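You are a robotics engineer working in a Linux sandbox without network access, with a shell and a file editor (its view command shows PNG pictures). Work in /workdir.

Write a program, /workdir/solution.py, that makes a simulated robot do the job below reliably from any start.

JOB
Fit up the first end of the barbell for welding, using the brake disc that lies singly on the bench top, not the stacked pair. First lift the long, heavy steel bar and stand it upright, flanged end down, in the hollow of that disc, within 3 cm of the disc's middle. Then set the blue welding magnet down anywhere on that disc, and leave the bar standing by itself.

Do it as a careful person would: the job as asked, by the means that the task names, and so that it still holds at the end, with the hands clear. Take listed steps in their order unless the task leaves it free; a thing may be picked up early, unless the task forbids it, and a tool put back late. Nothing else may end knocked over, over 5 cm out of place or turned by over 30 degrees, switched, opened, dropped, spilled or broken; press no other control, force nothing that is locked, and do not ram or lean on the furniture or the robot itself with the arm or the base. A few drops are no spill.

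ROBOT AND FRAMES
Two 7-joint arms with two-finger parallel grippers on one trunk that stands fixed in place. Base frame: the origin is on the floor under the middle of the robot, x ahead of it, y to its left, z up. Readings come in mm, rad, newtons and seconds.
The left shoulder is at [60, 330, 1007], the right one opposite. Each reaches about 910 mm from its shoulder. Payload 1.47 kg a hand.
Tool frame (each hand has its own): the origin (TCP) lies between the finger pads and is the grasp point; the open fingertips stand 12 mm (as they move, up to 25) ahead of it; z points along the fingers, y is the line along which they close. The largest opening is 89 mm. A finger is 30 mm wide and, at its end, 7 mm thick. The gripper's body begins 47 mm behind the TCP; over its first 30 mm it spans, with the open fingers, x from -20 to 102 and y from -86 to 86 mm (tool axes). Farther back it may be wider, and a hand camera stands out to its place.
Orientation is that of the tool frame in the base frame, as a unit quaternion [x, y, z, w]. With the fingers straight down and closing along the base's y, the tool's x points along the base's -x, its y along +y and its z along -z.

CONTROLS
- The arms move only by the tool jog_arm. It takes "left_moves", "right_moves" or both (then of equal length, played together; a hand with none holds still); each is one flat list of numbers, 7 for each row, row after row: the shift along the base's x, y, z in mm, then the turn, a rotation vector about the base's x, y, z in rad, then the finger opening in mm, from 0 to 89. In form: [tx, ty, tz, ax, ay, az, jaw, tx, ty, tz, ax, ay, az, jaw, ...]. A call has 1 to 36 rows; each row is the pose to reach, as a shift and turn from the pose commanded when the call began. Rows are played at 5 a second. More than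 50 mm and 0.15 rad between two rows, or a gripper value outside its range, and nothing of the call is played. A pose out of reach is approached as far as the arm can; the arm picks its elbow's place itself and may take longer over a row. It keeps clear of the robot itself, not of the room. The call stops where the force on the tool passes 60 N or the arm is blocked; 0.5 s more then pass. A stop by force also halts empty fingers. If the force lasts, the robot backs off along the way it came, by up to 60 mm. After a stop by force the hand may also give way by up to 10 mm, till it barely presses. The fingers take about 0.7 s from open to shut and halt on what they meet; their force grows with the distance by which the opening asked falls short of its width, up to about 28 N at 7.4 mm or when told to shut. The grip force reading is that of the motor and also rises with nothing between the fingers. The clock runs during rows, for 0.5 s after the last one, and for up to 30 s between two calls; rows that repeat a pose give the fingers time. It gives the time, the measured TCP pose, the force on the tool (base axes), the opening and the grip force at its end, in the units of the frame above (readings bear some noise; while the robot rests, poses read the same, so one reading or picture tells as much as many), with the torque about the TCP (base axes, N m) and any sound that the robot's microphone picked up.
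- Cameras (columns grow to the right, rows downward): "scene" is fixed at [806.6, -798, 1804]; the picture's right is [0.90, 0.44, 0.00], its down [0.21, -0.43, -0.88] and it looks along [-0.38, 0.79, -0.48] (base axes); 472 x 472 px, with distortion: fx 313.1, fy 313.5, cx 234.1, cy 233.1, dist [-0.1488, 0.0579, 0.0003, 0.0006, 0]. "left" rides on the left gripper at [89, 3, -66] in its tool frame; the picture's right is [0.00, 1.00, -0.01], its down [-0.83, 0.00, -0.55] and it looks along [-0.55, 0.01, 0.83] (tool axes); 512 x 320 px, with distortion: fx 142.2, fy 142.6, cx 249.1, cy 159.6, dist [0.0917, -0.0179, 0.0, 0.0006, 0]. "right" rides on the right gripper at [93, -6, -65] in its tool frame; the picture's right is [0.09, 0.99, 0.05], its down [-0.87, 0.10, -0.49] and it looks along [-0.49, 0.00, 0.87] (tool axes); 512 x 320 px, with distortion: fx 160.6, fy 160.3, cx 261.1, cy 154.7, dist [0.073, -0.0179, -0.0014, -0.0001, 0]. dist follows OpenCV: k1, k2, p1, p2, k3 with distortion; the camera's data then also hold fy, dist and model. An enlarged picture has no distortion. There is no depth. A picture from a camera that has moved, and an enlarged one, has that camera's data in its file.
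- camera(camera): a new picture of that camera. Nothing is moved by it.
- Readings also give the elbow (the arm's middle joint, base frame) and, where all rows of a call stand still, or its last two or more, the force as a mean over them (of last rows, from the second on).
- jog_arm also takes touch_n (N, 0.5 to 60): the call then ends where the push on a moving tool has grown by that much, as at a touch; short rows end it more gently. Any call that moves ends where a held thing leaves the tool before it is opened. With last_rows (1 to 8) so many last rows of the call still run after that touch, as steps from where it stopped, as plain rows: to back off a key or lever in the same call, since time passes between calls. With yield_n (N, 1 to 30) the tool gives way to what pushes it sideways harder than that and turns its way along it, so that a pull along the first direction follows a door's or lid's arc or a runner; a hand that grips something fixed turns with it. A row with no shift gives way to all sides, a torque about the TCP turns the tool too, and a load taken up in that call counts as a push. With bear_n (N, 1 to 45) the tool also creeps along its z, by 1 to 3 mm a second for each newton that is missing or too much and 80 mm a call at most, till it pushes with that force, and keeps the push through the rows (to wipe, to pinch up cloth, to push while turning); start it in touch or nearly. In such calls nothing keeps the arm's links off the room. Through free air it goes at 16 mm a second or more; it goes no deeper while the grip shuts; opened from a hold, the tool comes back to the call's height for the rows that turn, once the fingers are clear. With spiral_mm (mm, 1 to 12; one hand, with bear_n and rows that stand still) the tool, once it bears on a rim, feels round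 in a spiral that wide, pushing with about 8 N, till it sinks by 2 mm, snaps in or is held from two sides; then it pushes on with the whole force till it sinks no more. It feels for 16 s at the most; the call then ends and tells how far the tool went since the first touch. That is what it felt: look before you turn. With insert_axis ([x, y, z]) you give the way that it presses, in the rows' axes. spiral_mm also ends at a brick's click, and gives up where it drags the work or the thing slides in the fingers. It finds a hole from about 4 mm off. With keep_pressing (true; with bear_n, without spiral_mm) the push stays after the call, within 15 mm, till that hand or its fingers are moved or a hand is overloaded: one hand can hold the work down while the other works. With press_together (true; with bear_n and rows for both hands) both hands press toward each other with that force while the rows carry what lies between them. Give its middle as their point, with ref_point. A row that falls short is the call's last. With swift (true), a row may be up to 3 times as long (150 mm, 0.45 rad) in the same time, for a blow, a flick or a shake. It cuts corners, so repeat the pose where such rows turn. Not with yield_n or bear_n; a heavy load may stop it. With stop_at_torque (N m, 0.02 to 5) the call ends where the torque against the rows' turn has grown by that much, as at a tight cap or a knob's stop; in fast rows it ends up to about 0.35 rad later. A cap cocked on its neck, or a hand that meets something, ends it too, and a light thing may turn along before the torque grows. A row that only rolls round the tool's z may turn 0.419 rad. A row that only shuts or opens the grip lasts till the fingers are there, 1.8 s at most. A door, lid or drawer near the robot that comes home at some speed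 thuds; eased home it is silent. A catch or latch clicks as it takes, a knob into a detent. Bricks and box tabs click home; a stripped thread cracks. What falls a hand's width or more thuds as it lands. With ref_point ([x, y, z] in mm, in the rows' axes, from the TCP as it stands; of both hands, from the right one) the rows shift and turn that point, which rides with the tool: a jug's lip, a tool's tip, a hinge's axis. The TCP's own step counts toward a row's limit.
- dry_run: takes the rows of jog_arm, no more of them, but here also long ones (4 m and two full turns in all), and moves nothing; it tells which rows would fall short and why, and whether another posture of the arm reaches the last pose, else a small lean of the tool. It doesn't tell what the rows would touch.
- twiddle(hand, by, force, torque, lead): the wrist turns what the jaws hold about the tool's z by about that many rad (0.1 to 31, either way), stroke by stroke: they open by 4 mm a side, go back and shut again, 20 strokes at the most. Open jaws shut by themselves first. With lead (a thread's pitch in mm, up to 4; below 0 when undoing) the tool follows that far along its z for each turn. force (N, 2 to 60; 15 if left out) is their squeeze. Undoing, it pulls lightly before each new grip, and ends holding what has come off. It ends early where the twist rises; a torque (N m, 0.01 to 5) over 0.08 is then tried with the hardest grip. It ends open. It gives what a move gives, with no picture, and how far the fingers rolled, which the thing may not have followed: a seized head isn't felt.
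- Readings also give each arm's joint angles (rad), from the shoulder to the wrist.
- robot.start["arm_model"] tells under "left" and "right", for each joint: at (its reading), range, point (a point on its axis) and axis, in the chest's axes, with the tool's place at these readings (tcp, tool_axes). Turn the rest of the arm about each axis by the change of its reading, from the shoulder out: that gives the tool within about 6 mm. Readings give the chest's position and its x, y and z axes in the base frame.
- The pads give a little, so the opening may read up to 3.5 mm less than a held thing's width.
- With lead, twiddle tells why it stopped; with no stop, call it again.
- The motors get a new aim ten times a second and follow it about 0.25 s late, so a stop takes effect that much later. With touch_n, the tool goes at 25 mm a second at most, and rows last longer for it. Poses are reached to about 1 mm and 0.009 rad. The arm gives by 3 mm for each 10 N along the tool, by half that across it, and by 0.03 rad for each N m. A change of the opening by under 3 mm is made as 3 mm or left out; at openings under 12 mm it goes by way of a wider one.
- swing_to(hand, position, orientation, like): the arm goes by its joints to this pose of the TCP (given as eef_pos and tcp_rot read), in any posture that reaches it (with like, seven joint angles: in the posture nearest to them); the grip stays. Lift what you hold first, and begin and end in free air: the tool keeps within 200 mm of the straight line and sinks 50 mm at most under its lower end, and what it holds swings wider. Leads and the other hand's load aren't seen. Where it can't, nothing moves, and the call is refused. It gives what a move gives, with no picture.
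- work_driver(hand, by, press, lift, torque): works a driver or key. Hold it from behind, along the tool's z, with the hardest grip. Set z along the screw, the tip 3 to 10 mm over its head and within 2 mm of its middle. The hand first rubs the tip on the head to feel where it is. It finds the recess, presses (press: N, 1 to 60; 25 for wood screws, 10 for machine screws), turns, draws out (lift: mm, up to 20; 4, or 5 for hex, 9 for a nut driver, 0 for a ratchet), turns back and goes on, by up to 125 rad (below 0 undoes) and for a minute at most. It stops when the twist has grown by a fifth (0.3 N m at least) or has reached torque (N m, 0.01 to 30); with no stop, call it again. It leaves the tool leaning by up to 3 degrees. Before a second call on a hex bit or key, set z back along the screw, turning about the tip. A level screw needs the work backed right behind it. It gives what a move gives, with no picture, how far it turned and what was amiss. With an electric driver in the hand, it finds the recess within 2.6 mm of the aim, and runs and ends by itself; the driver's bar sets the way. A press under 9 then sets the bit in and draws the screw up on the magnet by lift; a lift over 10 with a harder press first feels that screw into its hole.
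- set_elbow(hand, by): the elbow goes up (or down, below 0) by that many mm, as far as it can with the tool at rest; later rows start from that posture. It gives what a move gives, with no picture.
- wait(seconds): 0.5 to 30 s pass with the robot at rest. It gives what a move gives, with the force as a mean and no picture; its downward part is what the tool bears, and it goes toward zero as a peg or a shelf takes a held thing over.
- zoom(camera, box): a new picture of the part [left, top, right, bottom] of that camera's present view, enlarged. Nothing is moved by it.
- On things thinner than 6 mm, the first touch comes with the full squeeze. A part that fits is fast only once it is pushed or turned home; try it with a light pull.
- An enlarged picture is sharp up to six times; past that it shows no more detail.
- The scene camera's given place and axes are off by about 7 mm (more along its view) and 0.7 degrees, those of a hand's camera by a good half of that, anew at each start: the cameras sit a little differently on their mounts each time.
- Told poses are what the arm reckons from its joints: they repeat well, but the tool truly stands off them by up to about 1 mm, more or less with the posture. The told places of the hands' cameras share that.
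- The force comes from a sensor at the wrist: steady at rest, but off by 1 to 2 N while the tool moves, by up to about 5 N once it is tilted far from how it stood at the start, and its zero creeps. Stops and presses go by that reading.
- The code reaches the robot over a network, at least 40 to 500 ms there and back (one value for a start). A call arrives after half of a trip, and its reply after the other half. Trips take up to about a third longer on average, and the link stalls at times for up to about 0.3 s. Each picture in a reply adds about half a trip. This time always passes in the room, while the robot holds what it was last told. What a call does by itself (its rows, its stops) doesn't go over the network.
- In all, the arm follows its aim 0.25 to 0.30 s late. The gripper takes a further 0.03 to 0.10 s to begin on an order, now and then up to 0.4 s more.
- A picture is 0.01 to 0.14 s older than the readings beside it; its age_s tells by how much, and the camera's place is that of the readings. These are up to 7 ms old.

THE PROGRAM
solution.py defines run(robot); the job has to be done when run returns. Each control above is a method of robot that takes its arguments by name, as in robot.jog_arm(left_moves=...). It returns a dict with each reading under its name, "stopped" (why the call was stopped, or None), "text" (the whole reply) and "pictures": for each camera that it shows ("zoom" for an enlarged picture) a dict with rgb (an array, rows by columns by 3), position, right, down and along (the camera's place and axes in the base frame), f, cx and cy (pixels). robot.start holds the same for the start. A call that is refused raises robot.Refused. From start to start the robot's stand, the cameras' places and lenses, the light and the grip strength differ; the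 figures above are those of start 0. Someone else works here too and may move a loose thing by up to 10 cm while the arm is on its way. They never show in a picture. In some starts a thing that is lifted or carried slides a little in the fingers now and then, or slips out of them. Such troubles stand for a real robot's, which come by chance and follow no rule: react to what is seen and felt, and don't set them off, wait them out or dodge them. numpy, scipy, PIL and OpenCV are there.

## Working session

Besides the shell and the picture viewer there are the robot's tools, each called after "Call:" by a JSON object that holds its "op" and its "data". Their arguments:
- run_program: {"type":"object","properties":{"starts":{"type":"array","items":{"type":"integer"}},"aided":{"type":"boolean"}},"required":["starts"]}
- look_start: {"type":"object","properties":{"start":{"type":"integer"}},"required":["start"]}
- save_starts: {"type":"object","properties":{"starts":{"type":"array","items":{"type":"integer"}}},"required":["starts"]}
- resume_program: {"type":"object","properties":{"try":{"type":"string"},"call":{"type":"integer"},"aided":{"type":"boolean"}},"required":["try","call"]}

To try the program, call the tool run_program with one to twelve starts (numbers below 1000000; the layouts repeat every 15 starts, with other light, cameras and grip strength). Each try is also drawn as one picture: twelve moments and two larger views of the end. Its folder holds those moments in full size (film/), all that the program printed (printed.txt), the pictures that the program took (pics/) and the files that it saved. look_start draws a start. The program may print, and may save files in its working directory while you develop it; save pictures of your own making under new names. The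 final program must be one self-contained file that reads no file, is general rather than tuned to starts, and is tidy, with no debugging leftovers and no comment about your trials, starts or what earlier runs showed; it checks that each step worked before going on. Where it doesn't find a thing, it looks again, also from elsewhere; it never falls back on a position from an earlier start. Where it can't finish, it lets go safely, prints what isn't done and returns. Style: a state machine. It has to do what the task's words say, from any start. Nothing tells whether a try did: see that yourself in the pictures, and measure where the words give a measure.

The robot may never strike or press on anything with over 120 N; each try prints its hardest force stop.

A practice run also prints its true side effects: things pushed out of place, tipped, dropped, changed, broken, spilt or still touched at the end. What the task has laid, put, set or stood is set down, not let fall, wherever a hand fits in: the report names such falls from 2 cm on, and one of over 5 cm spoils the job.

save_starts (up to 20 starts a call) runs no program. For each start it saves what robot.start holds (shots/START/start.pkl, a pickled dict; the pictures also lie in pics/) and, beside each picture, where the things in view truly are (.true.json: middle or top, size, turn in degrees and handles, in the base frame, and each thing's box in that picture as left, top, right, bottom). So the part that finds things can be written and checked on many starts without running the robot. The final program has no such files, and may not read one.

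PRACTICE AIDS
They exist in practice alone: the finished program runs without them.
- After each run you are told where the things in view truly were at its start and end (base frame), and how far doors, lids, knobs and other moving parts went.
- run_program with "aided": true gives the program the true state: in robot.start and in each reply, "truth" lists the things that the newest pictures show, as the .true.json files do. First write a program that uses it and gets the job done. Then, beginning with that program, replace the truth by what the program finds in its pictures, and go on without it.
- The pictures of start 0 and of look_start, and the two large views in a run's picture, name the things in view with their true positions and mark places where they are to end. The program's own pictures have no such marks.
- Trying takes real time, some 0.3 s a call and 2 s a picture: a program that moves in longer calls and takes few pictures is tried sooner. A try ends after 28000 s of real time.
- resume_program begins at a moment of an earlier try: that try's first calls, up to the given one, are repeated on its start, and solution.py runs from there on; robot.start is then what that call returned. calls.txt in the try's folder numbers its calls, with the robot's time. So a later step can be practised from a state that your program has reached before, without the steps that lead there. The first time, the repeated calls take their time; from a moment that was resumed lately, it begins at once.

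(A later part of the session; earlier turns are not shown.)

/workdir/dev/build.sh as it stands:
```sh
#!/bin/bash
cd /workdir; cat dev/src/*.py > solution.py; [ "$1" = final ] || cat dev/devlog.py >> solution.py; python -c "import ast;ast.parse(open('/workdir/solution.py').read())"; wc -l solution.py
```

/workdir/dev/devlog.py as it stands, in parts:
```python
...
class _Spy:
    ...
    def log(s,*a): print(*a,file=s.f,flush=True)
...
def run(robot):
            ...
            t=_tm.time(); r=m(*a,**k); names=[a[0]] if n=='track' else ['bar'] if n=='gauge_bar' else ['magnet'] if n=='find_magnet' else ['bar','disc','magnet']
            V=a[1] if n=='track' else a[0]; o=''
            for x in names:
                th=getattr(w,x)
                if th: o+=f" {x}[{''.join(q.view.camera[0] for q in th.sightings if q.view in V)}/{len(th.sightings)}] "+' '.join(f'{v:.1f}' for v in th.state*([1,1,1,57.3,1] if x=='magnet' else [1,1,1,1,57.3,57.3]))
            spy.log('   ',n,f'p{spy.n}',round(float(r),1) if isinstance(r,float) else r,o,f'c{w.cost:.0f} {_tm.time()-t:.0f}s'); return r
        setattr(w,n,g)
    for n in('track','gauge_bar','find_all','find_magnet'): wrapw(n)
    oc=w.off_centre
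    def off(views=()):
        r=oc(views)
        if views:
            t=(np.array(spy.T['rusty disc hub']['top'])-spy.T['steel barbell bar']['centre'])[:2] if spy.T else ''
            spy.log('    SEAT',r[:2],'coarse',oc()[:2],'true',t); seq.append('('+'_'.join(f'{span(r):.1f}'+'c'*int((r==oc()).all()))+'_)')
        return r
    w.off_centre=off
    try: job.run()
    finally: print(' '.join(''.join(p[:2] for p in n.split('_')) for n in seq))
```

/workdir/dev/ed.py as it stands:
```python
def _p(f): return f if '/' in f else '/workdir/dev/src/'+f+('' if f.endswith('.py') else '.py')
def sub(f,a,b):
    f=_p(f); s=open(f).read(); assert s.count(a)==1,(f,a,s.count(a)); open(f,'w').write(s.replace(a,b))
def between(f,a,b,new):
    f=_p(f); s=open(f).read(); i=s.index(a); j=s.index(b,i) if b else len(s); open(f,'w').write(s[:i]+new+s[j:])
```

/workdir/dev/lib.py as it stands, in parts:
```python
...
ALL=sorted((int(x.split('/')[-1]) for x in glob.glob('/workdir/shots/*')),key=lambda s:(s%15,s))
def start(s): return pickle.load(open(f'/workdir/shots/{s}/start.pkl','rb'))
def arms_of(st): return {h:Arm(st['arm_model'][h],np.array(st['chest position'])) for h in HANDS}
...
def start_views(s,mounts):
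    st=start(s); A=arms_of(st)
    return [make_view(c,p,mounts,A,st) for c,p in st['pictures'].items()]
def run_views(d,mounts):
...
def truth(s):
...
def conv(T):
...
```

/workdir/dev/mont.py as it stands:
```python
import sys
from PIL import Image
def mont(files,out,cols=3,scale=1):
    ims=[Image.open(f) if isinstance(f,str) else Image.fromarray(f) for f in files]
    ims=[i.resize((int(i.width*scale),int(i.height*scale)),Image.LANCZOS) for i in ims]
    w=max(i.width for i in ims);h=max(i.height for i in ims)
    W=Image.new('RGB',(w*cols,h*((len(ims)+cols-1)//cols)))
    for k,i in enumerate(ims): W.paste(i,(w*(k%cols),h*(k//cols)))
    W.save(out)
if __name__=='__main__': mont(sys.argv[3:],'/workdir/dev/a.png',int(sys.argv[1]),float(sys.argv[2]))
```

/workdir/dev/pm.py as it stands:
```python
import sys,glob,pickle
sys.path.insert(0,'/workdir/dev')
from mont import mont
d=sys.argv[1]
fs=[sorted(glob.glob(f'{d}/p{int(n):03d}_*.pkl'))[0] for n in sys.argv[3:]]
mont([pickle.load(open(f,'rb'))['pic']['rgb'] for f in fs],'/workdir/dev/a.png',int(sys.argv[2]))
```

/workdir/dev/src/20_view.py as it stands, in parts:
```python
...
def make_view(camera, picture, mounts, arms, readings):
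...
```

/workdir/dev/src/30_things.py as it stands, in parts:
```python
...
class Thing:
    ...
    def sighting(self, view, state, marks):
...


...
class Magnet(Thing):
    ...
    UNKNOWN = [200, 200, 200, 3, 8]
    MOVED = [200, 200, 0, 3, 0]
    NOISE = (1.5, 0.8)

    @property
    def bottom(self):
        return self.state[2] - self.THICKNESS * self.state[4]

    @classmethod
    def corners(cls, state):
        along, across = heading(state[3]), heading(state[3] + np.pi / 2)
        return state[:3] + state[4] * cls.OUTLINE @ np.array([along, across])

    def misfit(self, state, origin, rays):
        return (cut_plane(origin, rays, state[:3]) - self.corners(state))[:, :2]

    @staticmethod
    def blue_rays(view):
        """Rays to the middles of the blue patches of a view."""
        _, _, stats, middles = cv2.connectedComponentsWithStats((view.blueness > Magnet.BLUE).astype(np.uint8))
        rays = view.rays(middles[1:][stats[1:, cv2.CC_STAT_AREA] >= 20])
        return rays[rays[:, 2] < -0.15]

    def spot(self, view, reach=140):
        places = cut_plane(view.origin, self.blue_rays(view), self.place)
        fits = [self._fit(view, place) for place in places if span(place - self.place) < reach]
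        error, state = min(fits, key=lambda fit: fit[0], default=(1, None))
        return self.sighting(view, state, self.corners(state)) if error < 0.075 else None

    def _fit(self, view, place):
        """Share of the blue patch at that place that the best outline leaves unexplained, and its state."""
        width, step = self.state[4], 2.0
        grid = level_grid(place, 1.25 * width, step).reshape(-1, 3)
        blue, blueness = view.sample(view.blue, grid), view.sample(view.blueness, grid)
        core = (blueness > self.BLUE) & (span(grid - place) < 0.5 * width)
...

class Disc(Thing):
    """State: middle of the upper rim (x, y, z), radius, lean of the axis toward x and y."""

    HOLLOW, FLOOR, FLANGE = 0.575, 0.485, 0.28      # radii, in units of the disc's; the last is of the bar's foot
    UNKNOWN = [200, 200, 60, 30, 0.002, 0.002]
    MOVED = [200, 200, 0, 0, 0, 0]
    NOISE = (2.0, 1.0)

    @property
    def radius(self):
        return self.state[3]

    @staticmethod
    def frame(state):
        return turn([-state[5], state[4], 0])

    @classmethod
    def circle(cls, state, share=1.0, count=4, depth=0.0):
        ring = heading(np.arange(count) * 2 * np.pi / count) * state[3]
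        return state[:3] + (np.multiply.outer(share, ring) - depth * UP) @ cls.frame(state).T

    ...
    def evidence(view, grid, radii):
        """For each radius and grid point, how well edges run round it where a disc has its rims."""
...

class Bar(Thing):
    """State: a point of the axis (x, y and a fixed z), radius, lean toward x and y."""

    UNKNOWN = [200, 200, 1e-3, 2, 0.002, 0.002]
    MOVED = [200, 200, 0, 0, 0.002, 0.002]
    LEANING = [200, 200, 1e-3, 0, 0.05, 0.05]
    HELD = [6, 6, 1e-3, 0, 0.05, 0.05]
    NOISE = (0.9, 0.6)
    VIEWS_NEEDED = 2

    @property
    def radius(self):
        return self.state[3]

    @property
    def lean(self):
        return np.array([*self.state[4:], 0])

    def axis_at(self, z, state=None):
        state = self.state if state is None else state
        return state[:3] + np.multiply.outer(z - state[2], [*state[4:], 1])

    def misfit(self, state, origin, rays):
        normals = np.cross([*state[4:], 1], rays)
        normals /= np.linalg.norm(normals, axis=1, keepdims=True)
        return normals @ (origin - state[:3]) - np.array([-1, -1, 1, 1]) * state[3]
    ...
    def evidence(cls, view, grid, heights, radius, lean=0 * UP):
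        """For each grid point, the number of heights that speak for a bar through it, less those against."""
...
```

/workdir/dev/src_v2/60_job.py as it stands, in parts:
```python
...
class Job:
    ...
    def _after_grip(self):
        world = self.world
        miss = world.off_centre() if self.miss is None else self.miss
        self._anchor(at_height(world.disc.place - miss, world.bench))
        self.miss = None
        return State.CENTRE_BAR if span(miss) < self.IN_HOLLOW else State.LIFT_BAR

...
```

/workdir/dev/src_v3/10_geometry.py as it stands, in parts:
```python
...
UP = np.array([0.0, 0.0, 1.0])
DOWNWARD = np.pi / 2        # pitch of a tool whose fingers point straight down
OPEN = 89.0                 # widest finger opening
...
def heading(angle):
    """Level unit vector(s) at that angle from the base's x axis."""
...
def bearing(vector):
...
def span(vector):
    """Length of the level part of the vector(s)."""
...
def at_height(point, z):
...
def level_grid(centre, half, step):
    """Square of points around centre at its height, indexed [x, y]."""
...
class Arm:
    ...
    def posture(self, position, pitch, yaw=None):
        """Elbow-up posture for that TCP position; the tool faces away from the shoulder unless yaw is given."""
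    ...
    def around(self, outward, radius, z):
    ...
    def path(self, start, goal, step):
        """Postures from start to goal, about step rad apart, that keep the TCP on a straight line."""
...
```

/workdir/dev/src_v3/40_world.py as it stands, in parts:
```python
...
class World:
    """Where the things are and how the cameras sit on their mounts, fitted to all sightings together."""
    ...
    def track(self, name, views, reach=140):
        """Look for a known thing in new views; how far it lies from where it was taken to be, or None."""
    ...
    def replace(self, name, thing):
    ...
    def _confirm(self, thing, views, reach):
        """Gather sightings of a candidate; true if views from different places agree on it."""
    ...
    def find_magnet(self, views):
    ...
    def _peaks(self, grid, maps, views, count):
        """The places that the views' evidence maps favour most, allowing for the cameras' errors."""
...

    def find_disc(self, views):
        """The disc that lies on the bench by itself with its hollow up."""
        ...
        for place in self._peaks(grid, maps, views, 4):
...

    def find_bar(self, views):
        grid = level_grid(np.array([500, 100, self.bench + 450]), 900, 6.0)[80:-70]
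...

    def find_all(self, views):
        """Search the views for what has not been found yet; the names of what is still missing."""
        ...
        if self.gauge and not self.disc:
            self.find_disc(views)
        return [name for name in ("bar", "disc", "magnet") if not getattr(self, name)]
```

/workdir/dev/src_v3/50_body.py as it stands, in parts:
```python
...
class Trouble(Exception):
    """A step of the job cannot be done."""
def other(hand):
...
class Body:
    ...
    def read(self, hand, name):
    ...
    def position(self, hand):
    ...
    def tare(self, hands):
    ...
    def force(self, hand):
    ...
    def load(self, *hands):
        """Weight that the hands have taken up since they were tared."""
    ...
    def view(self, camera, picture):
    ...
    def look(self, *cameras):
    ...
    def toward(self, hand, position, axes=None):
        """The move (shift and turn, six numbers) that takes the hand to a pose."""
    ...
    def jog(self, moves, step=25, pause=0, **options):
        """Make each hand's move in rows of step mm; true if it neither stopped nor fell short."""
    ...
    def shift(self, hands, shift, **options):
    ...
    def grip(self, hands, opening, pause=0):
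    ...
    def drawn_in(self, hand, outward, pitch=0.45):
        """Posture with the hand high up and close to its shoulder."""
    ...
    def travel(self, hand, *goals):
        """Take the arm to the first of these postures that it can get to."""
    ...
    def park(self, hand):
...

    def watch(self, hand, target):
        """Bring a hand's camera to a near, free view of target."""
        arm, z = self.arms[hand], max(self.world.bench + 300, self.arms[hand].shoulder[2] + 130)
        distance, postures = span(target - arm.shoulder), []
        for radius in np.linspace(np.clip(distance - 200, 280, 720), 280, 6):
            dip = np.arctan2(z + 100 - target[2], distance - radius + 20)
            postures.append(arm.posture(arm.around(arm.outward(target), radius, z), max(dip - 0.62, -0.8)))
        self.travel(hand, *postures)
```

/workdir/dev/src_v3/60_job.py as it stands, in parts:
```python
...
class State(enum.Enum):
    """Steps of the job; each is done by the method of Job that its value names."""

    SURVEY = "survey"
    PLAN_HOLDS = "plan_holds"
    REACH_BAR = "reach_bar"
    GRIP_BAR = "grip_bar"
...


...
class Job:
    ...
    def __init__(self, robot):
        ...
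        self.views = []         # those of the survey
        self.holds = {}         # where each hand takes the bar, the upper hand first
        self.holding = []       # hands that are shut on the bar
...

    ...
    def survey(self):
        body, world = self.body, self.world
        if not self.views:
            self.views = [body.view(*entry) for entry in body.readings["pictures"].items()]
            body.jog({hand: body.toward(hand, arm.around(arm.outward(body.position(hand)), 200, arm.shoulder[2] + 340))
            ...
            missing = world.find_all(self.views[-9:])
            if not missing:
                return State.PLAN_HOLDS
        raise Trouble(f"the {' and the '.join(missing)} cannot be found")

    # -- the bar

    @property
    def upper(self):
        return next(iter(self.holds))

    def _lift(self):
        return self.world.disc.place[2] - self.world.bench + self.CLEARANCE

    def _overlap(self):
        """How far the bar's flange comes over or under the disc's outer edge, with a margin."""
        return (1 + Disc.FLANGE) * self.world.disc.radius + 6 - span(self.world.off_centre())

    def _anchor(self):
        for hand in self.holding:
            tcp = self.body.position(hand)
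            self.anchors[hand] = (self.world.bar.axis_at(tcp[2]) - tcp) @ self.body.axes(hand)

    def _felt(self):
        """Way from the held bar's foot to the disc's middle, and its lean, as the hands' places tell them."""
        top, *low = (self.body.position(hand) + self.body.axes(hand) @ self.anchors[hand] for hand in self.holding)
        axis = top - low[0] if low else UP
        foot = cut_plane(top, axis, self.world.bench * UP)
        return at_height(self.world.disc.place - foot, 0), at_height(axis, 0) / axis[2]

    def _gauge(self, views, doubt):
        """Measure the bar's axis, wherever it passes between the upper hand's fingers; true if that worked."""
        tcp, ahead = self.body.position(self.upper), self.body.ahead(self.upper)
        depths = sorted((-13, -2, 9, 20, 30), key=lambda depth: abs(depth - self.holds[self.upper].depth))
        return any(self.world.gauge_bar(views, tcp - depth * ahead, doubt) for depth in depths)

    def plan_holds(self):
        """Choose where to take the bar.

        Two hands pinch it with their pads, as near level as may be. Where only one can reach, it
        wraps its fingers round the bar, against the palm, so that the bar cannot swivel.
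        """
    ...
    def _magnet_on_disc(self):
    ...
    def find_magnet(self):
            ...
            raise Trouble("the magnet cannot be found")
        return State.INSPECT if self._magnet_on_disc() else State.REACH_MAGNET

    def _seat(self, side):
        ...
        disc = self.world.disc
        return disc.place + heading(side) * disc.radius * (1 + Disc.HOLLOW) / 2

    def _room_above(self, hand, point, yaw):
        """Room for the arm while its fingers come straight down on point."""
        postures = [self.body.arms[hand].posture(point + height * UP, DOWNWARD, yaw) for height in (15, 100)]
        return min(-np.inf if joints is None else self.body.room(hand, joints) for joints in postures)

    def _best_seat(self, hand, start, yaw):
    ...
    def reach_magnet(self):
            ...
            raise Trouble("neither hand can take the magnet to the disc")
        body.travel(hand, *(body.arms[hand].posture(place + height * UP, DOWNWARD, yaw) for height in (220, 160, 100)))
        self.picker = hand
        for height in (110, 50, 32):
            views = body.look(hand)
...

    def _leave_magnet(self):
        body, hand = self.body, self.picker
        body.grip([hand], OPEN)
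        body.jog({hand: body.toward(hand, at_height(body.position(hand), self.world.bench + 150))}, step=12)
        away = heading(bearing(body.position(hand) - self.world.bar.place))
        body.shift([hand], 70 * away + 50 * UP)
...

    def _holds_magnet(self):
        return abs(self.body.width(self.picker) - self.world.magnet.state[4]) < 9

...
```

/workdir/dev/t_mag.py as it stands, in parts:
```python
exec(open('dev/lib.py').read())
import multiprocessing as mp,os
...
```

```bash
cd /workdir && cat > /tmp/e.py <<'E'
import sys; sys.path.insert(0,'dev')
from ed import *
between('50_body','    def watch(self, hand, target):',None,'''    def watch(self, hand, target):
        """Bring a hand's camera to a near, free view of target."""
        arm, lowest = self.arms[hand], max(self.world.bench + 300, self.arms[hand].shoulder[2] + 130)
        distance, outward = span(target - arm.shoulder), arm.outward(target)
        radii, postures = np.linspace(np.clip(distance - 200, 280, 720), 280, 6), []
        for z, radius in itertools.product(lowest + np.array([0, 100, 200]), radii):
            dip = np.arctan2(z + 100 - target[2], distance - radius + 20)
            postures.append(arm.posture(arm.around(outward, radius, z), max(dip - 0.62, -0.8)))
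        self.travel(hand, *postures, self.drawn_in(hand, outward))
''')
E
python /tmp/e.py; grep -l "track.* [1-9][0-9]\+\.[0-9] " runs/*/log.txt; grep -c "" runs/034*/log.txt | head -3; for r in runs/034*; do echo $r $(grep -o "mag([^)]*)" $r/log.txt | head -3) $(grep -o "disc([^)]*)" $r/log.txt | sort -u| head -3); done
```

```text
runs/011_start0/log.txt
runs/011_start13/log.txt
runs/012_start12/log.txt
runs/012_start13/log.txt
runs/012_start14/log.txt
runs/012_start26/log.txt
runs/012_start5/log.txt
runs/012_start9/log.txt
runs/018_start101/log.txt
runs/018_start108/log.txt
runs/018_start117/log.txt
runs/018_start14/log.txt
runs/018_start26/log.txt
runs/018_start5/log.txt
runs/024_start117/log.txt
runs/024_start119/log.txt
runs/024_start121/log.txt
runs/024_start122/log.txt
runs/024_start124/log.txt
runs/024_start130/log.txt
runs/024_start132/log.txt
runs/024_start14/log.txt
runs/025_start117/log.txt
runs/025_start119/log.txt
runs/025_start134/log.txt
runs/025_start14/log.txt
runs/025_start147/log.txt
runs/025_start149/log.txt
runs/030_start117/log.txt
runs/030_start119/log.txt
runs/030_start134/log.txt
runs/030_start14/log.txt
runs/034_start150/log.txt
runs/034_start151/log.txt
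runs/034_start152/log.txt
runs/034_start153/log.txt
runs/034_start154/log.txt
runs/034_start155/log.txt
runs/034_start157/log.txt
runs/034_start158/log.txt
runs/034_start159/log.txt
runs/034_start160/log.txt
runs/034_start161/log.txt
runs/034_start163/log.txt
runs/034_start150/log.txt:136
runs/034_start151/log.txt:142
runs/034_start152/log.txt:134
runs/034_start150 mag(531 -211 855 848 -83 90) mag(530 -211 865 858 -83 90) mag(531 -211 910 903 -83 90)
runs/034_start151 mag(366 -167 910 903 -94 90) mag(366 -167 957 950 -94 90) mag(468 -38 945 938 -71 90)
runs/034_start152 mag(402 -235 900 894 -96 90) mag(402 -235 910 904 -96 90) mag(402 -235 910 903 -96 90)
runs/034_start153 mag(470 -137 900 894 -92 90) mag(469 -137 946 939 -92 90) mag(533 -11 946 939 -72 90)
runs/034_start154
runs/034_start155 mag(504 -334 976 968 -90 90) mag(505 -334 980 972 -89 90) mag(505 -334 1034 1027 -89 90)
runs/034_start157 mag(426 -143 781 775 -89 90) mag(426 -143 791 784 -89 90) mag(426 -143 833 827 -89 90)
runs/034_start158 mag(452 -167 793 786 -87 90) mag(452 -167 803 796 -87 90) mag(452 -167 842 835 -87 90)
runs/034_start159 mag(361 -167 921 914 -96 90) mag(361 -168 931 924 -96 90) mag(360 -168 980 973 -96 90)
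runs/034_start160 mag(452 -244 804 797 -95 90) mag(452 -244 844 838 -95 90) mag(503 -102 842 835 -93 91)
runs/034_start161 mag(438 -119 850 843 -89 90) mag(438 -119 860 853 -89 90) mag(438 -119 908 901 -89 90)
runs/034_start163 mag(391 -210 779 772 -92 90) mag(391 -210 788 782 -92 90) mag(390 -210 788 782 -92 90)
```

```bash
cd /workdir && cat > dev/t_tilt.py <<'E'
exec(open('dev/lib.py').read())
np.set_printoptions(precision=2)
def likeliest(views,place):
    def support(lean):
        state=np.array([*(place+60*span(lean)*UP),126,*lean[:2]])
        grid=state[:3]+level_grid(np.zeros(3),200,4.0)@Disc.frame(state).T
        return sum((Disc.evidence(v,grid,np.arange(104,150,5))*(span(grid-place)<45)).max() for v in views)
    best=np.zeros(3)
    for step in(0.2,0.1,0.04): best=max(level_grid(best,step,step).reshape(-1,3),key=support)
    return best[:2],round(support(best),2),round(support(np.zeros(3)),2)
def test(name,w,V,T):
    w.find_magnet(V)
    if not w.gauge: print(name,'no magnet'); return
    grid=level_grid(np.array([500,100,w.bench+45]),1000,4.0)[110:-100]
    maps=[Disc.evidence(v,grid,np.arange(104,150,5)).max(axis=0) for v in V]
    print(name,T['disc'])
    for p in w._peaks(grid,maps,V,4):
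        t=time.time(); print('   ',p,*likeliest(V,p),f'{time.time()-t:.1f}s')
for d in('runs/032_start6','runs/034_start150','runs/034_start155','runs/034_start157'):
    w=World(); st=pickle.load(open(d+'/start.pkl','rb')); A=arms_of(st)
    V0=[make_view(c,p,w.mounts,A,st) for c,p in st['pictures'].items()]; V=run_views(d,w.mounts)
    test(d,w,V0+V[:5],conv(V[0].T))
for s in(21,36,51,66):
    w=World(); test(s,w,start_views(s,w.mounts),truth(s))
E
python dev/t_tilt.py; python dev/pm.py runs/032_start6 2 1 2 3 4 21 22
```

```text
runs/032_start6 [543.   69.  931.5 131. ]
    [536.    60.   905.97] [-0.14 -0.3 ] 5.81 4.69 2.8s
    [572.   800.   905.97] [ 0.  -0.1] 4.45 4.15 3.0s
    [608.   256.   905.97] [0. 0.] 3.82 3.82 2.9s
    [584.   124.   905.97] [-0.14 -0.26] 4.21 3.77 3.0s
runs/034_start150 [625.    3.  891.5 118.5]
    [620.     4.   888.35] [0. 0.] 5.13 5.13 3.0s
    [756.   496.   888.35] [-0.04 -0.04] 5.14 5.08 3.0s
    [708.   560.   888.35] [0.06 0.  ] 3.55 3.4 3.1s
    [616.   -76.   888.35] [0. 0.] 3.19 3.19 3.1s
runs/034_start155 [ 636.  -103.  1018.   134.5]
    [ 644.   -104.   1007.17] [-0.04  0.  ] 5.47 5.4 2.9s
    [ 596.    -40.   1007.17] [-0.16  0.1 ] 4.03 3.52 3.1s
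    [ 572.   -140.   1007.17] [-0.2  -0.04] 3.57 3.34 3.1s
    [ 680.    -32.   1007.17] [-0.2 -0.2] 2.75 2.65 3.2s
runs/034_start157 [540.  62. 814. 119.]
    [540.    64.   809.19] [ 0.   -0.04] 6.23 6.22 2.9s
    [696.   904.   809.19] [-0.04 -0.1 ] 3.67 3.34 3.0s
    [492.   128.   809.19] [-0.2   0.06] 3.82 3.41 3.1s
    [364.   336.   809.19] [-0.24 -0.1 ] 2.07 1.95 3.2s
21 [542.   67.  931.5 131. ]
    [540.    56.   906.33] [-0.1 -0.3] 2.16 1.63 1.2s
    [576.   128.   906.33] [-0.1 -0.3] 1.47 1.19 1.2s
    [616.   256.   906.33] [-0.14  0.2 ] 0.92 0.87 1.2s
    [572.   796.   906.33] [ 0.   -0.06] 0.82 0.77 1.2s
36 [542.   67.  931.5 131. ]
    [532.    56.   912.74] [-0.14 -0.3 ] 2.2 1.72 1.2s
    [560.   784.   912.74] [ 0.  -0.1] 1.55 1.44 1.2s
    [612.   252.   912.74] [0.   0.04] 1.32 1.31 1.2s
    [580.   120.   912.74] [-0.1  -0.16] 1.58 1.38 1.2s
51 [542.   66.  931.5 131. ]
    [536.    56.   913.38] [-0.14 -0.34] 2.13 1.68 1.2s
    [568.   796.   913.38] [ 0.  -0.1] 1.45 1.33 1.1s
    [612.   260.   913.38] [0. 0.] 1.23 1.23 1.2s
    [572.   128.   913.38] [-0.14 -0.26] 1.62 1.39 1.2s
66 [542.   66.  931.5 131. ]
    [544.    60.   894.88] [-0.14 -0.3 ] 2.12 1.71 1.2s
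    [576.   816.   894.88] [ 0.  -0.1] 1.63 1.51 1.2s
    [628.   264.   894.88] [0.06 0.04] 1.2 1.16 1.2s
    [608.   108.   894.88] [-0.14 -0.2 ] 1.53 1.37 1.1s
```

View /workdir/dev/a.png

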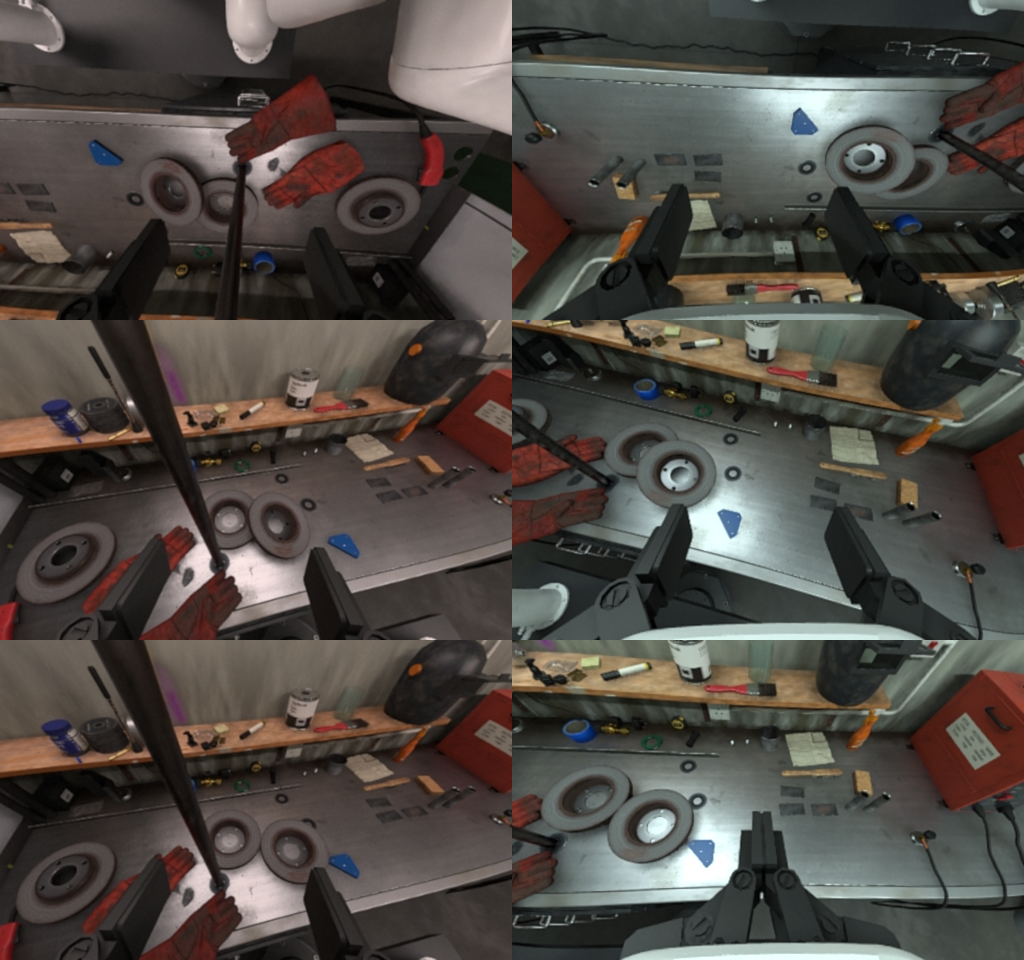

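```bash
cd /workdir && cat > /tmp/e.py <<'E'
import sys; sys.path.insert(0,'dev')
from ed import *
# ---- things
sub('30_things','''class Disc(Thing):
    """State: middle of the upper rim (x, y, z), radius, lean of the axis toward x and y."""

    HOLLOW, FLOOR, FLANGE = 0.575, 0.485, 0.28      # radii, in units of the disc's; the last is of the bar's foot
    UNKNOWN = [200, 200, 60, 30, 0.002, 0.002]
    MOVED = [200, 200, 0, 0, 0, 0]
    NOISE = (2.0, 1.0)

    @property
    def radius(self):
        return self.state[3]

''','''class Round(Thing):
    """State: a point of the axis (x, y, z), radius, lean of the axis toward x and y."""

    @property
    def radius(self):
        return self.state[3]

    @property
    def lean(self):
        return np.array([*self.state[4:], 0])


class Disc(Round):
    """Its place is the middle of its upper rim."""

    HOLLOW, FLOOR, FLANGE = 0.575, 0.485, 0.28      # radii, in units of the disc's; the last is of the bar's foot
    RADII = np.arange(104, 150, 5)
    PROPPED = 0.17                                  # least lean that can be told from none
    UNKNOWN = [200, 200, 60, 30, 0.002, 0.002]
    MOVED = [200, 200, 0, 0, 0, 0]
    NOISE = (2.0, 1.0)

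''')
sub('30_things','''    def spot(self, view, reach=140):
        grid = self.place + level_grid(np.zeros(3), reach + 1.2''','''    @classmethod
    def likeliest(cls, views, place):
        """A disc near that place, level or propped up at one side, as the views speak for most."""
        def state_of(lean):
            return np.array([*(place + 60 * span(lean) * UP), cls.RADII.mean(), *lean[:2]])

        def support(lean):
            state = state_of(lean)
            grid = state[:3] + level_grid(np.zeros(3), 200, 4.0) @ cls.frame(state).T
            return sum((cls.evidence(view, grid, cls.RADII) * (span(grid - place) < 45)).max() for view in views)

        lean = level = np.zeros(3)
        for step in (0.2, 0.1, 0.04):
            lean = max(level_grid(lean, step, step).reshape(-1, 3), key=support)
        propped = span(lean) > cls.PROPPED and support(lean) > 1.08 * support(level)
        return cls(state_of(lean if propped else level), cls.UNKNOWN)

    def spot(self, view, reach=140):
        grid = self.place + level_grid(np.zeros(3), reach + 1.2''')
sub('30_things','''class Bar(Thing):
    """State: a point of the axis (x, y and a fixed z), radius, lean toward x and y."""
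''','''class Bar(Round):
    """Its place is where its axis passes a fixed height."""
''')
sub('30_things','''    VIEWS_NEEDED = 2

    @property
    def radius(self):
        return self.state[3]

    @property
    def lean(self):
        return np.array([*self.state[4:], 0])
''','''    VIEWS_NEEDED = 2
''')
# ---- world
between('40_world','    def find_disc(self, views):','    def find_bar(self, views):','''    def find_disc(self, views, near=(500, 100), reach=750):
        """The best seen disc in that range that rests on the bench with its hollow up; None if there is none."""
        centre = at_height(near, self.bench + 45)
        grid = level_grid(centre, reach + 170, 4.0)
        maps = [Disc.evidence(view, grid, Disc.RADII).max(axis=0) * (span(grid - centre) < reach) for view in views]
        for place in self._peaks(grid, maps, views, 4):
            disc = Disc.likeliest(views, place)
            if self._confirm(disc, views, 45):
                height = disc.place[2] - self.bench - 0.5 * disc.radius * span(disc.lean)
                hollowness = [disc.hollowness(sighting.view, 0.5 * height) for sighting in disc.sightings]
                if 0.2 < height / disc.radius < 0.48 and max(np.nan_to_num(hollowness)) > 0.25:
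                    return disc
        return None

''')
sub('40_world',"            self.find_disc(views)\n",'            self.replace("disc", self.find_disc(views))\n')
# ---- job
sub('60_job','''    PLAN_HOLDS = "plan_holds"
''','''    FREE_DISC = "free_disc"
    MAKE_ROOM = "make_room"
    RETURN_DISC = "return_disc"
    PLAN_HOLDS = "plan_holds"
''')
sub('60_job','''        self.holds = {}         #''','''        self.propped = None     # the disc as it first lay, if that was on its neighbour's edge
        self.berth = None       # where it is to lie instead
        self.holds = {}         #''')
sub('60_job','''            if not missing:
                return State.PLAN_HOLDS
        raise Trouble(f"the {' and the '.join(missing)} cannot be found")
''','''            if not missing:
                return State.FREE_DISC if span(world.disc.lean) > Disc.PROPPED / 2 else State.PLAN_HOLDS
        raise Trouble(f"the {' and the '.join(missing)} cannot be found")

    def _search(self, name, place, find):
        """What find makes of new views, taken from ever more sides of place till it finds something."""
        body = self.body
        views = body.look(*HANDS, "scene")
        found = find(views)
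        for hand in sorted(HANDS, key=lambda hand: span(place - body.arms[hand].shoulder)):
            if not found:
                body.park(other(hand))
                body.watch(hand, place)
                views += body.look(*HANDS, "scene")
                found = find(views)
        if not found:
            raise Trouble(f"the {name} cannot be found")
        return found

    # -- a hand that points down

    def _room_above(self, hand, point, yaw):
        """Room for the arm while its fingers come straight down on point."""
        postures = [self.body.arms[hand].posture(point + height * UP, DOWNWARD, yaw) for height in (15, 100)]
        return min(-np.inf if joints is None else self.body.room(hand, joints) for joints in postures)

    def _hover(self, hand, point, yaw):
        arm = self.body.arms[hand]
        self.body.travel(hand, *(arm.posture(point + height * UP, DOWNWARD, yaw) for height in (220, 160, 100)))
        self.picker = hand

    def _withdraw(self):
        body, hand = self.body, self.picker
        body.jog({hand: body.toward(hand, at_height(body.position(hand), self.world.bench + 150))}, step=12)
        away = heading(bearing(body.position(hand) - self.world.bar.place))
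        body.shift([hand], 70 * away + 50 * UP)
        body.grip([hand], OPEN)
        self.picker = None

    # -- a disc that is propped on its neighbour's edge, so that nothing could stand in it

    def _shove(self, start, way):
        """Put shut fingers down at start, feel for what lies ahead and push that by way."""
        body, ahead = self.body, heading(bearing(way))
        start, end = (at_height(point, self.world.bench + 20) for point in (start, start + way + 40 * ahead))
        room, hand, yaw = max((min(self._room_above(hand, point, yaw) for point in (start, end)), hand, yaw)
                              for hand in HANDS for yaw in bearing(way) + np.array([-0.5, 0.5]) * np.pi)
        if room < 25:
            raise Trouble("neither hand can level the disc")
        self._hover(hand, start, yaw)
        body.grip([hand], 0)
        body.jog({hand: body.toward(hand, start - 15 * UP)}, step=2.5, touch_n=4)
        if body.position(hand)[2] < start[2] + 35:
            body.shift([hand], 8 * UP, step=4)
            body.tare([hand])
            body.shift([hand], 60 * ahead, step=2, touch_n=4)
            contact, sent, gone = body.position(hand), 0.0, 0.0
            while gone < span(way) - 2 and sent < gone + 35 and np.linalg.norm(body.force(hand)) < 50:
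                stride = min(span(way) - gone, 6)
                if not body.shift([hand], stride * ahead, step=2):
                    break
                sent, gone = sent + stride, (body.position(hand) - contact) @ ahead
            body.shift([hand], (gone - sent - 6) * ahead, step=4)
        self._withdraw()
        body.park(hand)

    def _disc_near(self, place):
        return self._search("disc", place, lambda views: self.world.find_disc(views, place, 100))

    def _slide_disc(self, goal, tolerance):
        """Push the disc toward goal by the wall of its hollow; true if it lay there already."""
        disc = self.world.disc
        way = at_height(goal - disc.place, 0)
        if span(way) > tolerance:
            self._shove(disc.place + 0.2 * disc.radius * heading(bearing(way)), way)
            self.world.replace("disc", self._disc_near(disc.place + way / 2))
        return span(way) <= tolerance

    def free_disc(self):
        """Draw the disc off its neighbour, till the fingers fit between the two."""
        first = self.propped = self.propped or self.world.disc
        goal = first.place + 0.8 * first.radius * heading(bearing(first.lean))
        return State.MAKE_ROOM if self._slide_disc(goal, 18) else State.FREE_DISC

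    def make_room(self):
        """Push the neighbour off by its share of their overlap, so that both can end near where they lay."""
        first = self.propped
        neighbour = self._disc_near(first.place - 1.8 * first.radius * heading(bearing(first.lean)))
        apart, needed = heading(bearing(neighbour.place - first.place)), self.world.disc.radius + neighbour.radius
        if self.berth is None:
            self.berth = first.place - 0.4 * (needed - span(neighbour.place - first.place)) * apart
        lack = needed - span(neighbour.place - self.berth)
        if lack < 3:
            return State.RETURN_DISC
        self._shove((self.world.disc.place + neighbour.place) / 2, (lack + 2) * apart)
        return State.MAKE_ROOM

    def return_disc(self):
        return State.PLAN_HOLDS if self._slide_disc(self.berth, 9) else State.RETURN_DISC
''')
between('60_job','''        body, world = self.body, self.world
        views = body.look(*HANDS, "scene")
        found = world.track("magnet"''','''        return State.INSPECT if self._magnet_on_disc()''','''        world = self.world
        self._search("magnet", world.magnet.place,
                     lambda views: world.track("magnet", views, reach=40) is not None or world.find_magnet(views))
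''')
sub('60_job','''        return disc.place + heading(side) * disc.radius * (1 + Disc.HOLLOW) / 2

    def _room_above(self, hand, point, yaw):
        """Room for the arm while its fingers come straight down on point."""
        postures = [self.body.arms[hand].posture(point + height * UP, DOWNWARD, yaw) for height in (15, 100)]
        return min(-np.inf if joints is None else self.body.room(hand, joints) for joints in postures)
''','''        return disc.place + heading(side) * disc.radius * (1 + Disc.HOLLOW) / 2
''')
sub('60_job','''        body.travel(hand, *(body.arms[hand].posture(place + height * UP, DOWNWARD, yaw) for height in (220, 160, 100)))
        self.picker = hand
''','''        self._hover(hand, place, yaw)
''')
between('60_job','    def _leave_magnet(self):','    def _holds_magnet(self):','''    def _leave_magnet(self):
        self.body.grip([self.picker], OPEN)
        self._withdraw()

''')
sub('dev/devlog.py',"    oc=w.off_centre\n","""    fd=w.find_disc
    def fdl(*a):
        t=_tm.time(); r=fd(*a); spy.log('    find_disc',f'p{spy.n}',r and (r.state*[1,1,1,1,57.3,57.3],''.join(q.view.camera[0] for q in r.sightings)),f'{_tm.time()-t:.0f}s'); return r
    w.find_disc=fdl
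    oc=w.off_centre
""")
E
python /tmp/e.py && bash dev/build.sh && cat > /tmp/a.py <<'E'
exec(open('dev/lib.py').read())
d='runs/032_start6'; st=pickle.load(open(d+'/start.pkl','rb'))
class R: start=st
job=Job(R); w=job.world; b=job.body
V0=[make_view(c,p,w.mounts,b.arms,st) for c,p in st['pictures'].items()]; V=run_views(d,w.mounts)
print(w.find_all(V0+V[:2]),w.disc.state*[1,1,1,1,57,57]); print(w.track('disc',V[2:5]),w.disc.state)
for p in((530,30),(630,280)):
    r=w.find_disc(V[20:23],p,100); print(r and (r.state,len(r.sightings)))
b.readings=V[4].last; u=np.array([.37,.93,0])
for p in((530,38),(477,-97),(560,113),(590,185),(510,-10),(555,105)):
    print(p,[(h,round(job._room_above(h,at_height(p,884),bearing(u)+s*np.pi/2),0)) for h in HANDS for s in(1,-1)])
E
python /tmp/a.py
```

```text
1627 solution.py
[] [535.9  61.4 926.9 127.   -8.  -17.1]
3.6792733269227056 [539.3  62.8 925.  128.1  -0.1  -0.3]
(array([518.4,  14.3, 903.5, 130.5,  -0. ,  -0. ]), 3)
(array([612.5, 253. , 904.9, 126.3,  -0. ,  -0. ]), 3)
(530, 38) [('left', -inf), ('left', np.float64(119.0)), ('right', np.float64(197.0)), ('right', np.float64(197.0))]
(477, -97) [('left', np.float64(195.0)), ('left', np.float64(195.0)), ('right', np.float64(315.0)), ('right', np.float64(315.0))]
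(560, 113) [('left', -inf), ('left', np.float64(67.0)), ('right', np.float64(127.0)), ('right', np.float64(149.0))]
(590, 185) [('left', -inf), ('left', np.float64(14.0)), ('right', -inf), ('right', -inf)]
(510, -10) [('left', -inf), ('left', np.float64(149.0)), ('right', np.float64(236.0)), ('right', np.float64(236.0))]
(555, 105) [('left', -inf), ('left', np.float64(73.0)), ('right', np.float64(134.0)), ('right', np.float64(152.0))]
```

```bash
cd /workdir && cat > /tmp/a.py <<'E'
exec(open('dev/lib.py').read())
d='runs/032_start6'; st=pickle.load(open(d+'/start.pkl','rb')); a=arms_of(st)['right']; print(a.wrist,a.stretch)
for z in(885,900,950,985,1015,1045):
    print(z,[max([r for r in range(600,860,5) if a.posture(a.around(0.75,r,z),p) is not None]) for p in(DOWNWARD,1.45,1.35)])
print(np.hypot(578-60,159+330))
E
python /tmp/a.py
```

```text
[ -76.1    0.1 -246.8] 636.8106576969163
885 [710, 740, 765]
900 [710, 740, 765]
950 [695, 725, 755]
985 [685, 715, 745]
1015 [670, 705, 730]
1045 [655, 690, 720]
712.351738960466
```

```bash
cd /workdir && cat > /tmp/e.py <<'E'
import sys; sys.path.insert(0,'dev')
from ed import *
sub('60_job','(start, start + way + 40 * ahead))','(start, start + way + slack * ahead))')
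sub('60_job','''    def _shove(self, start, way):
        """Put shut fingers down at start, feel for what lies ahead and push that by way."""''','''    def _shove(self, start, slack, way):
        """Put shut fingers down at start, feel for what lies about slack ahead of them and push that by way."""''')
sub('60_job','body.shift([hand], 60 * ahead, step=2, touch_n=4)','body.shift([hand], (slack + 20) * ahead, step=2, touch_n=4)')
sub('60_job','0.2 * disc.radius * heading(bearing(way)), way)','0.2 * disc.radius * heading(bearing(way)), 35, way)')
sub('60_job','/ 2, (lack + 2) * apart)','/ 2, 12, (lack + 2) * apart)')
E
python /tmp/e.py && bash dev/build.sh
```

```text
1627 solution.py
```

Call:
{"op": "run_program", "data": {"starts": [156,171,154], "aided": true}}

```text
start 156: the program ran to its end; ended at 449 s after 254 calls; force stops 0; side effects: disc was pushed out of place; picture: runs/035_start156/film.png
truly, at the start (base frame, mm): steel barbell bar middle [454.0, 316.0, 1360.0], turned -104.0 degrees; rusty disc hub top [545.0, 74.0, 894.0], turned -101.0 degrees; welding magnet middle [418.0, -155.0, 872.0], turned -89.0 degrees; brake disc middle [543.0, 69.0, 909.0], turned -88.0 degrees; welding gauntlet middle [302.0, 410.0, 878.0]; welding gauntlet middle [485.0, 556.0, 878.0]; brake disc middle [616.0, 254.0, 887.0], turned 142.0 degrees
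truly, at the end (base frame, mm): steel barbell bar middle [538.0, 40.0, 1367.0], turned -127.0 degrees; rusty disc hub top [538.0, 41.0, 871.0], turned -101.0 degrees; welding magnet middle [473.0, -42.0, 916.0], turned -71.0 degrees; brake disc middle [538.0, 41.0, 887.0], turned -89.0 degrees
truly, parts that move: front hinge leaf turns from 0 (shut) to 180 (open) degrees: -0 at the start, -0 to -0 on the way, -0 at the end; top drawer slides from 0 (shut) to 391 (open) mm: 0 at the start, 0 to 0 on the way, 0 at the end; second drawer slides from 0 (shut) to 391 (open) mm: 0 at the start, 0 to 0 on the way, 0 at the end; back hinge leaf turns from 0 (shut) to 180 (open) degrees: -0 at the start, -0 to -0 on the way, -0 at the end
Done: the bar stands 1 mm from the disc's middle, the magnet lies on the disc.
su frdi frdi maro maro redi redi plho reba grba liba caba loba plba chse (3.6) ceba loba plba chse (0.4) reba fima rema grma plma fima in

start 171: the program ran to its end; ended at 462 s after 247 calls; force stops 0; side effects: disc was pushed out of place; picture: runs/035_start171/film.png
truly, at the start (base frame, mm): steel barbell bar middle [454.0, 316.0, 1360.0], turned -104.0 degrees; rusty disc hub top [542.0, 67.0, 893.0], turned -100.0 degrees; welding magnet middle [418.0, -155.0, 872.0], turned -89.0 degrees; brake disc middle [540.0, 62.0, 908.0], turned -88.0 degrees; welding gauntlet middle [302.0, 410.0, 878.0]; welding gauntlet middle [485.0, 556.0, 878.0]; brake disc middle [616.0, 254.0, 887.0], turned 142.0 degrees
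truly, at the end (base frame, mm): steel barbell bar middle [536.0, 35.0, 1367.0], turned -128.0 degrees; rusty disc hub top [534.0, 35.0, 871.0], turned -99.0 degrees; welding magnet middle [470.0, -48.0, 916.0], turned -71.0 degrees; brake disc middle [534.0, 35.0, 887.0], turned -87.0 degrees
truly, parts that move: front hinge leaf turns from 0 (shut) to 180 (open) degrees: -0 at the start, -0 to -0 on the way, -0 at the end; top drawer slides from 0 (shut) to 391 (open) mm: 0 at the start, 0 to 0 on the way, 0 at the end; second drawer slides from 0 (shut) to 391 (open) mm: 0 at the start, 0 to 0 on the way, 0 at the end; back hinge leaf turns from 0 (shut) to 180 (open) degrees: -0 at the start, -0 to -0 on the way, -0 at the end
Done: the bar stands 5 mm from the disc's middle, the magnet lies on the disc.
su frdi frdi maro maro redi redi plho reba grba liba caba loba plba chse (4.7) ceba loba plba chse (1.6) reba fima rema grma plma fima in

start 154: the program ran to its end; ended at 224 s after 129 calls; force stops 0; side effects: none; picture: runs/035_start154/film.png
truly, at the start (base frame, mm): steel barbell bar middle [529.0, 316.0, 1332.0], turned -87.0 degrees; rusty disc hub top [587.0, 85.0, 852.0], turned -99.0 degrees; welding magnet middle [481.0, -120.0, 853.0], turned -87.0 degrees; brake disc middle [587.0, 85.0, 868.0], turned -87.0 degrees; welding gauntlet middle [481.0, 519.0, 859.0]; lid middle [739.0, 354.0, 1050.0], turned 17.0 degrees
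truly, at the end (base frame, mm): steel barbell bar middle [588.0, 86.0, 1338.0], turned -102.0 degrees; rusty disc hub top [587.0, 85.0, 852.0], turned -99.0 degrees; welding magnet middle [534.0, 9.0, 896.0], turned -68.0 degrees; brake disc middle [587.0, 85.0, 868.0], turned -87.0 degrees
truly, parts that move: front hinge leaf turns from 0 (shut) to 180 (open) degrees: -0 at the start, -0 to -0 on the way, -0 at the end; thumb screw turns from 0 (shut) to 720 (open) degrees: 0 at the start, 0 to 0 on the way, 0 at the end; back hinge leaf turns from 0 (shut) to 180 (open) degrees: -0 at the start, -0 to -0 on the way, -0 at the end; top drawer slides from 0 (shut) to 351 (open) mm: 0 at the start, 0 to 0 on the way, 0 at the end; second drawer slides from 0 (shut) to 351 (open) mm: 0 at the start, 0 to 0 on the way, 0 at the end
Done: the bar stands 1 mm from the disc's middle, the magnet lies on the disc.
su plho reba grba liba caba loba plba chse (1.8) ceba loba plba chse (0.4) reba fima rema grma plma fima in
```

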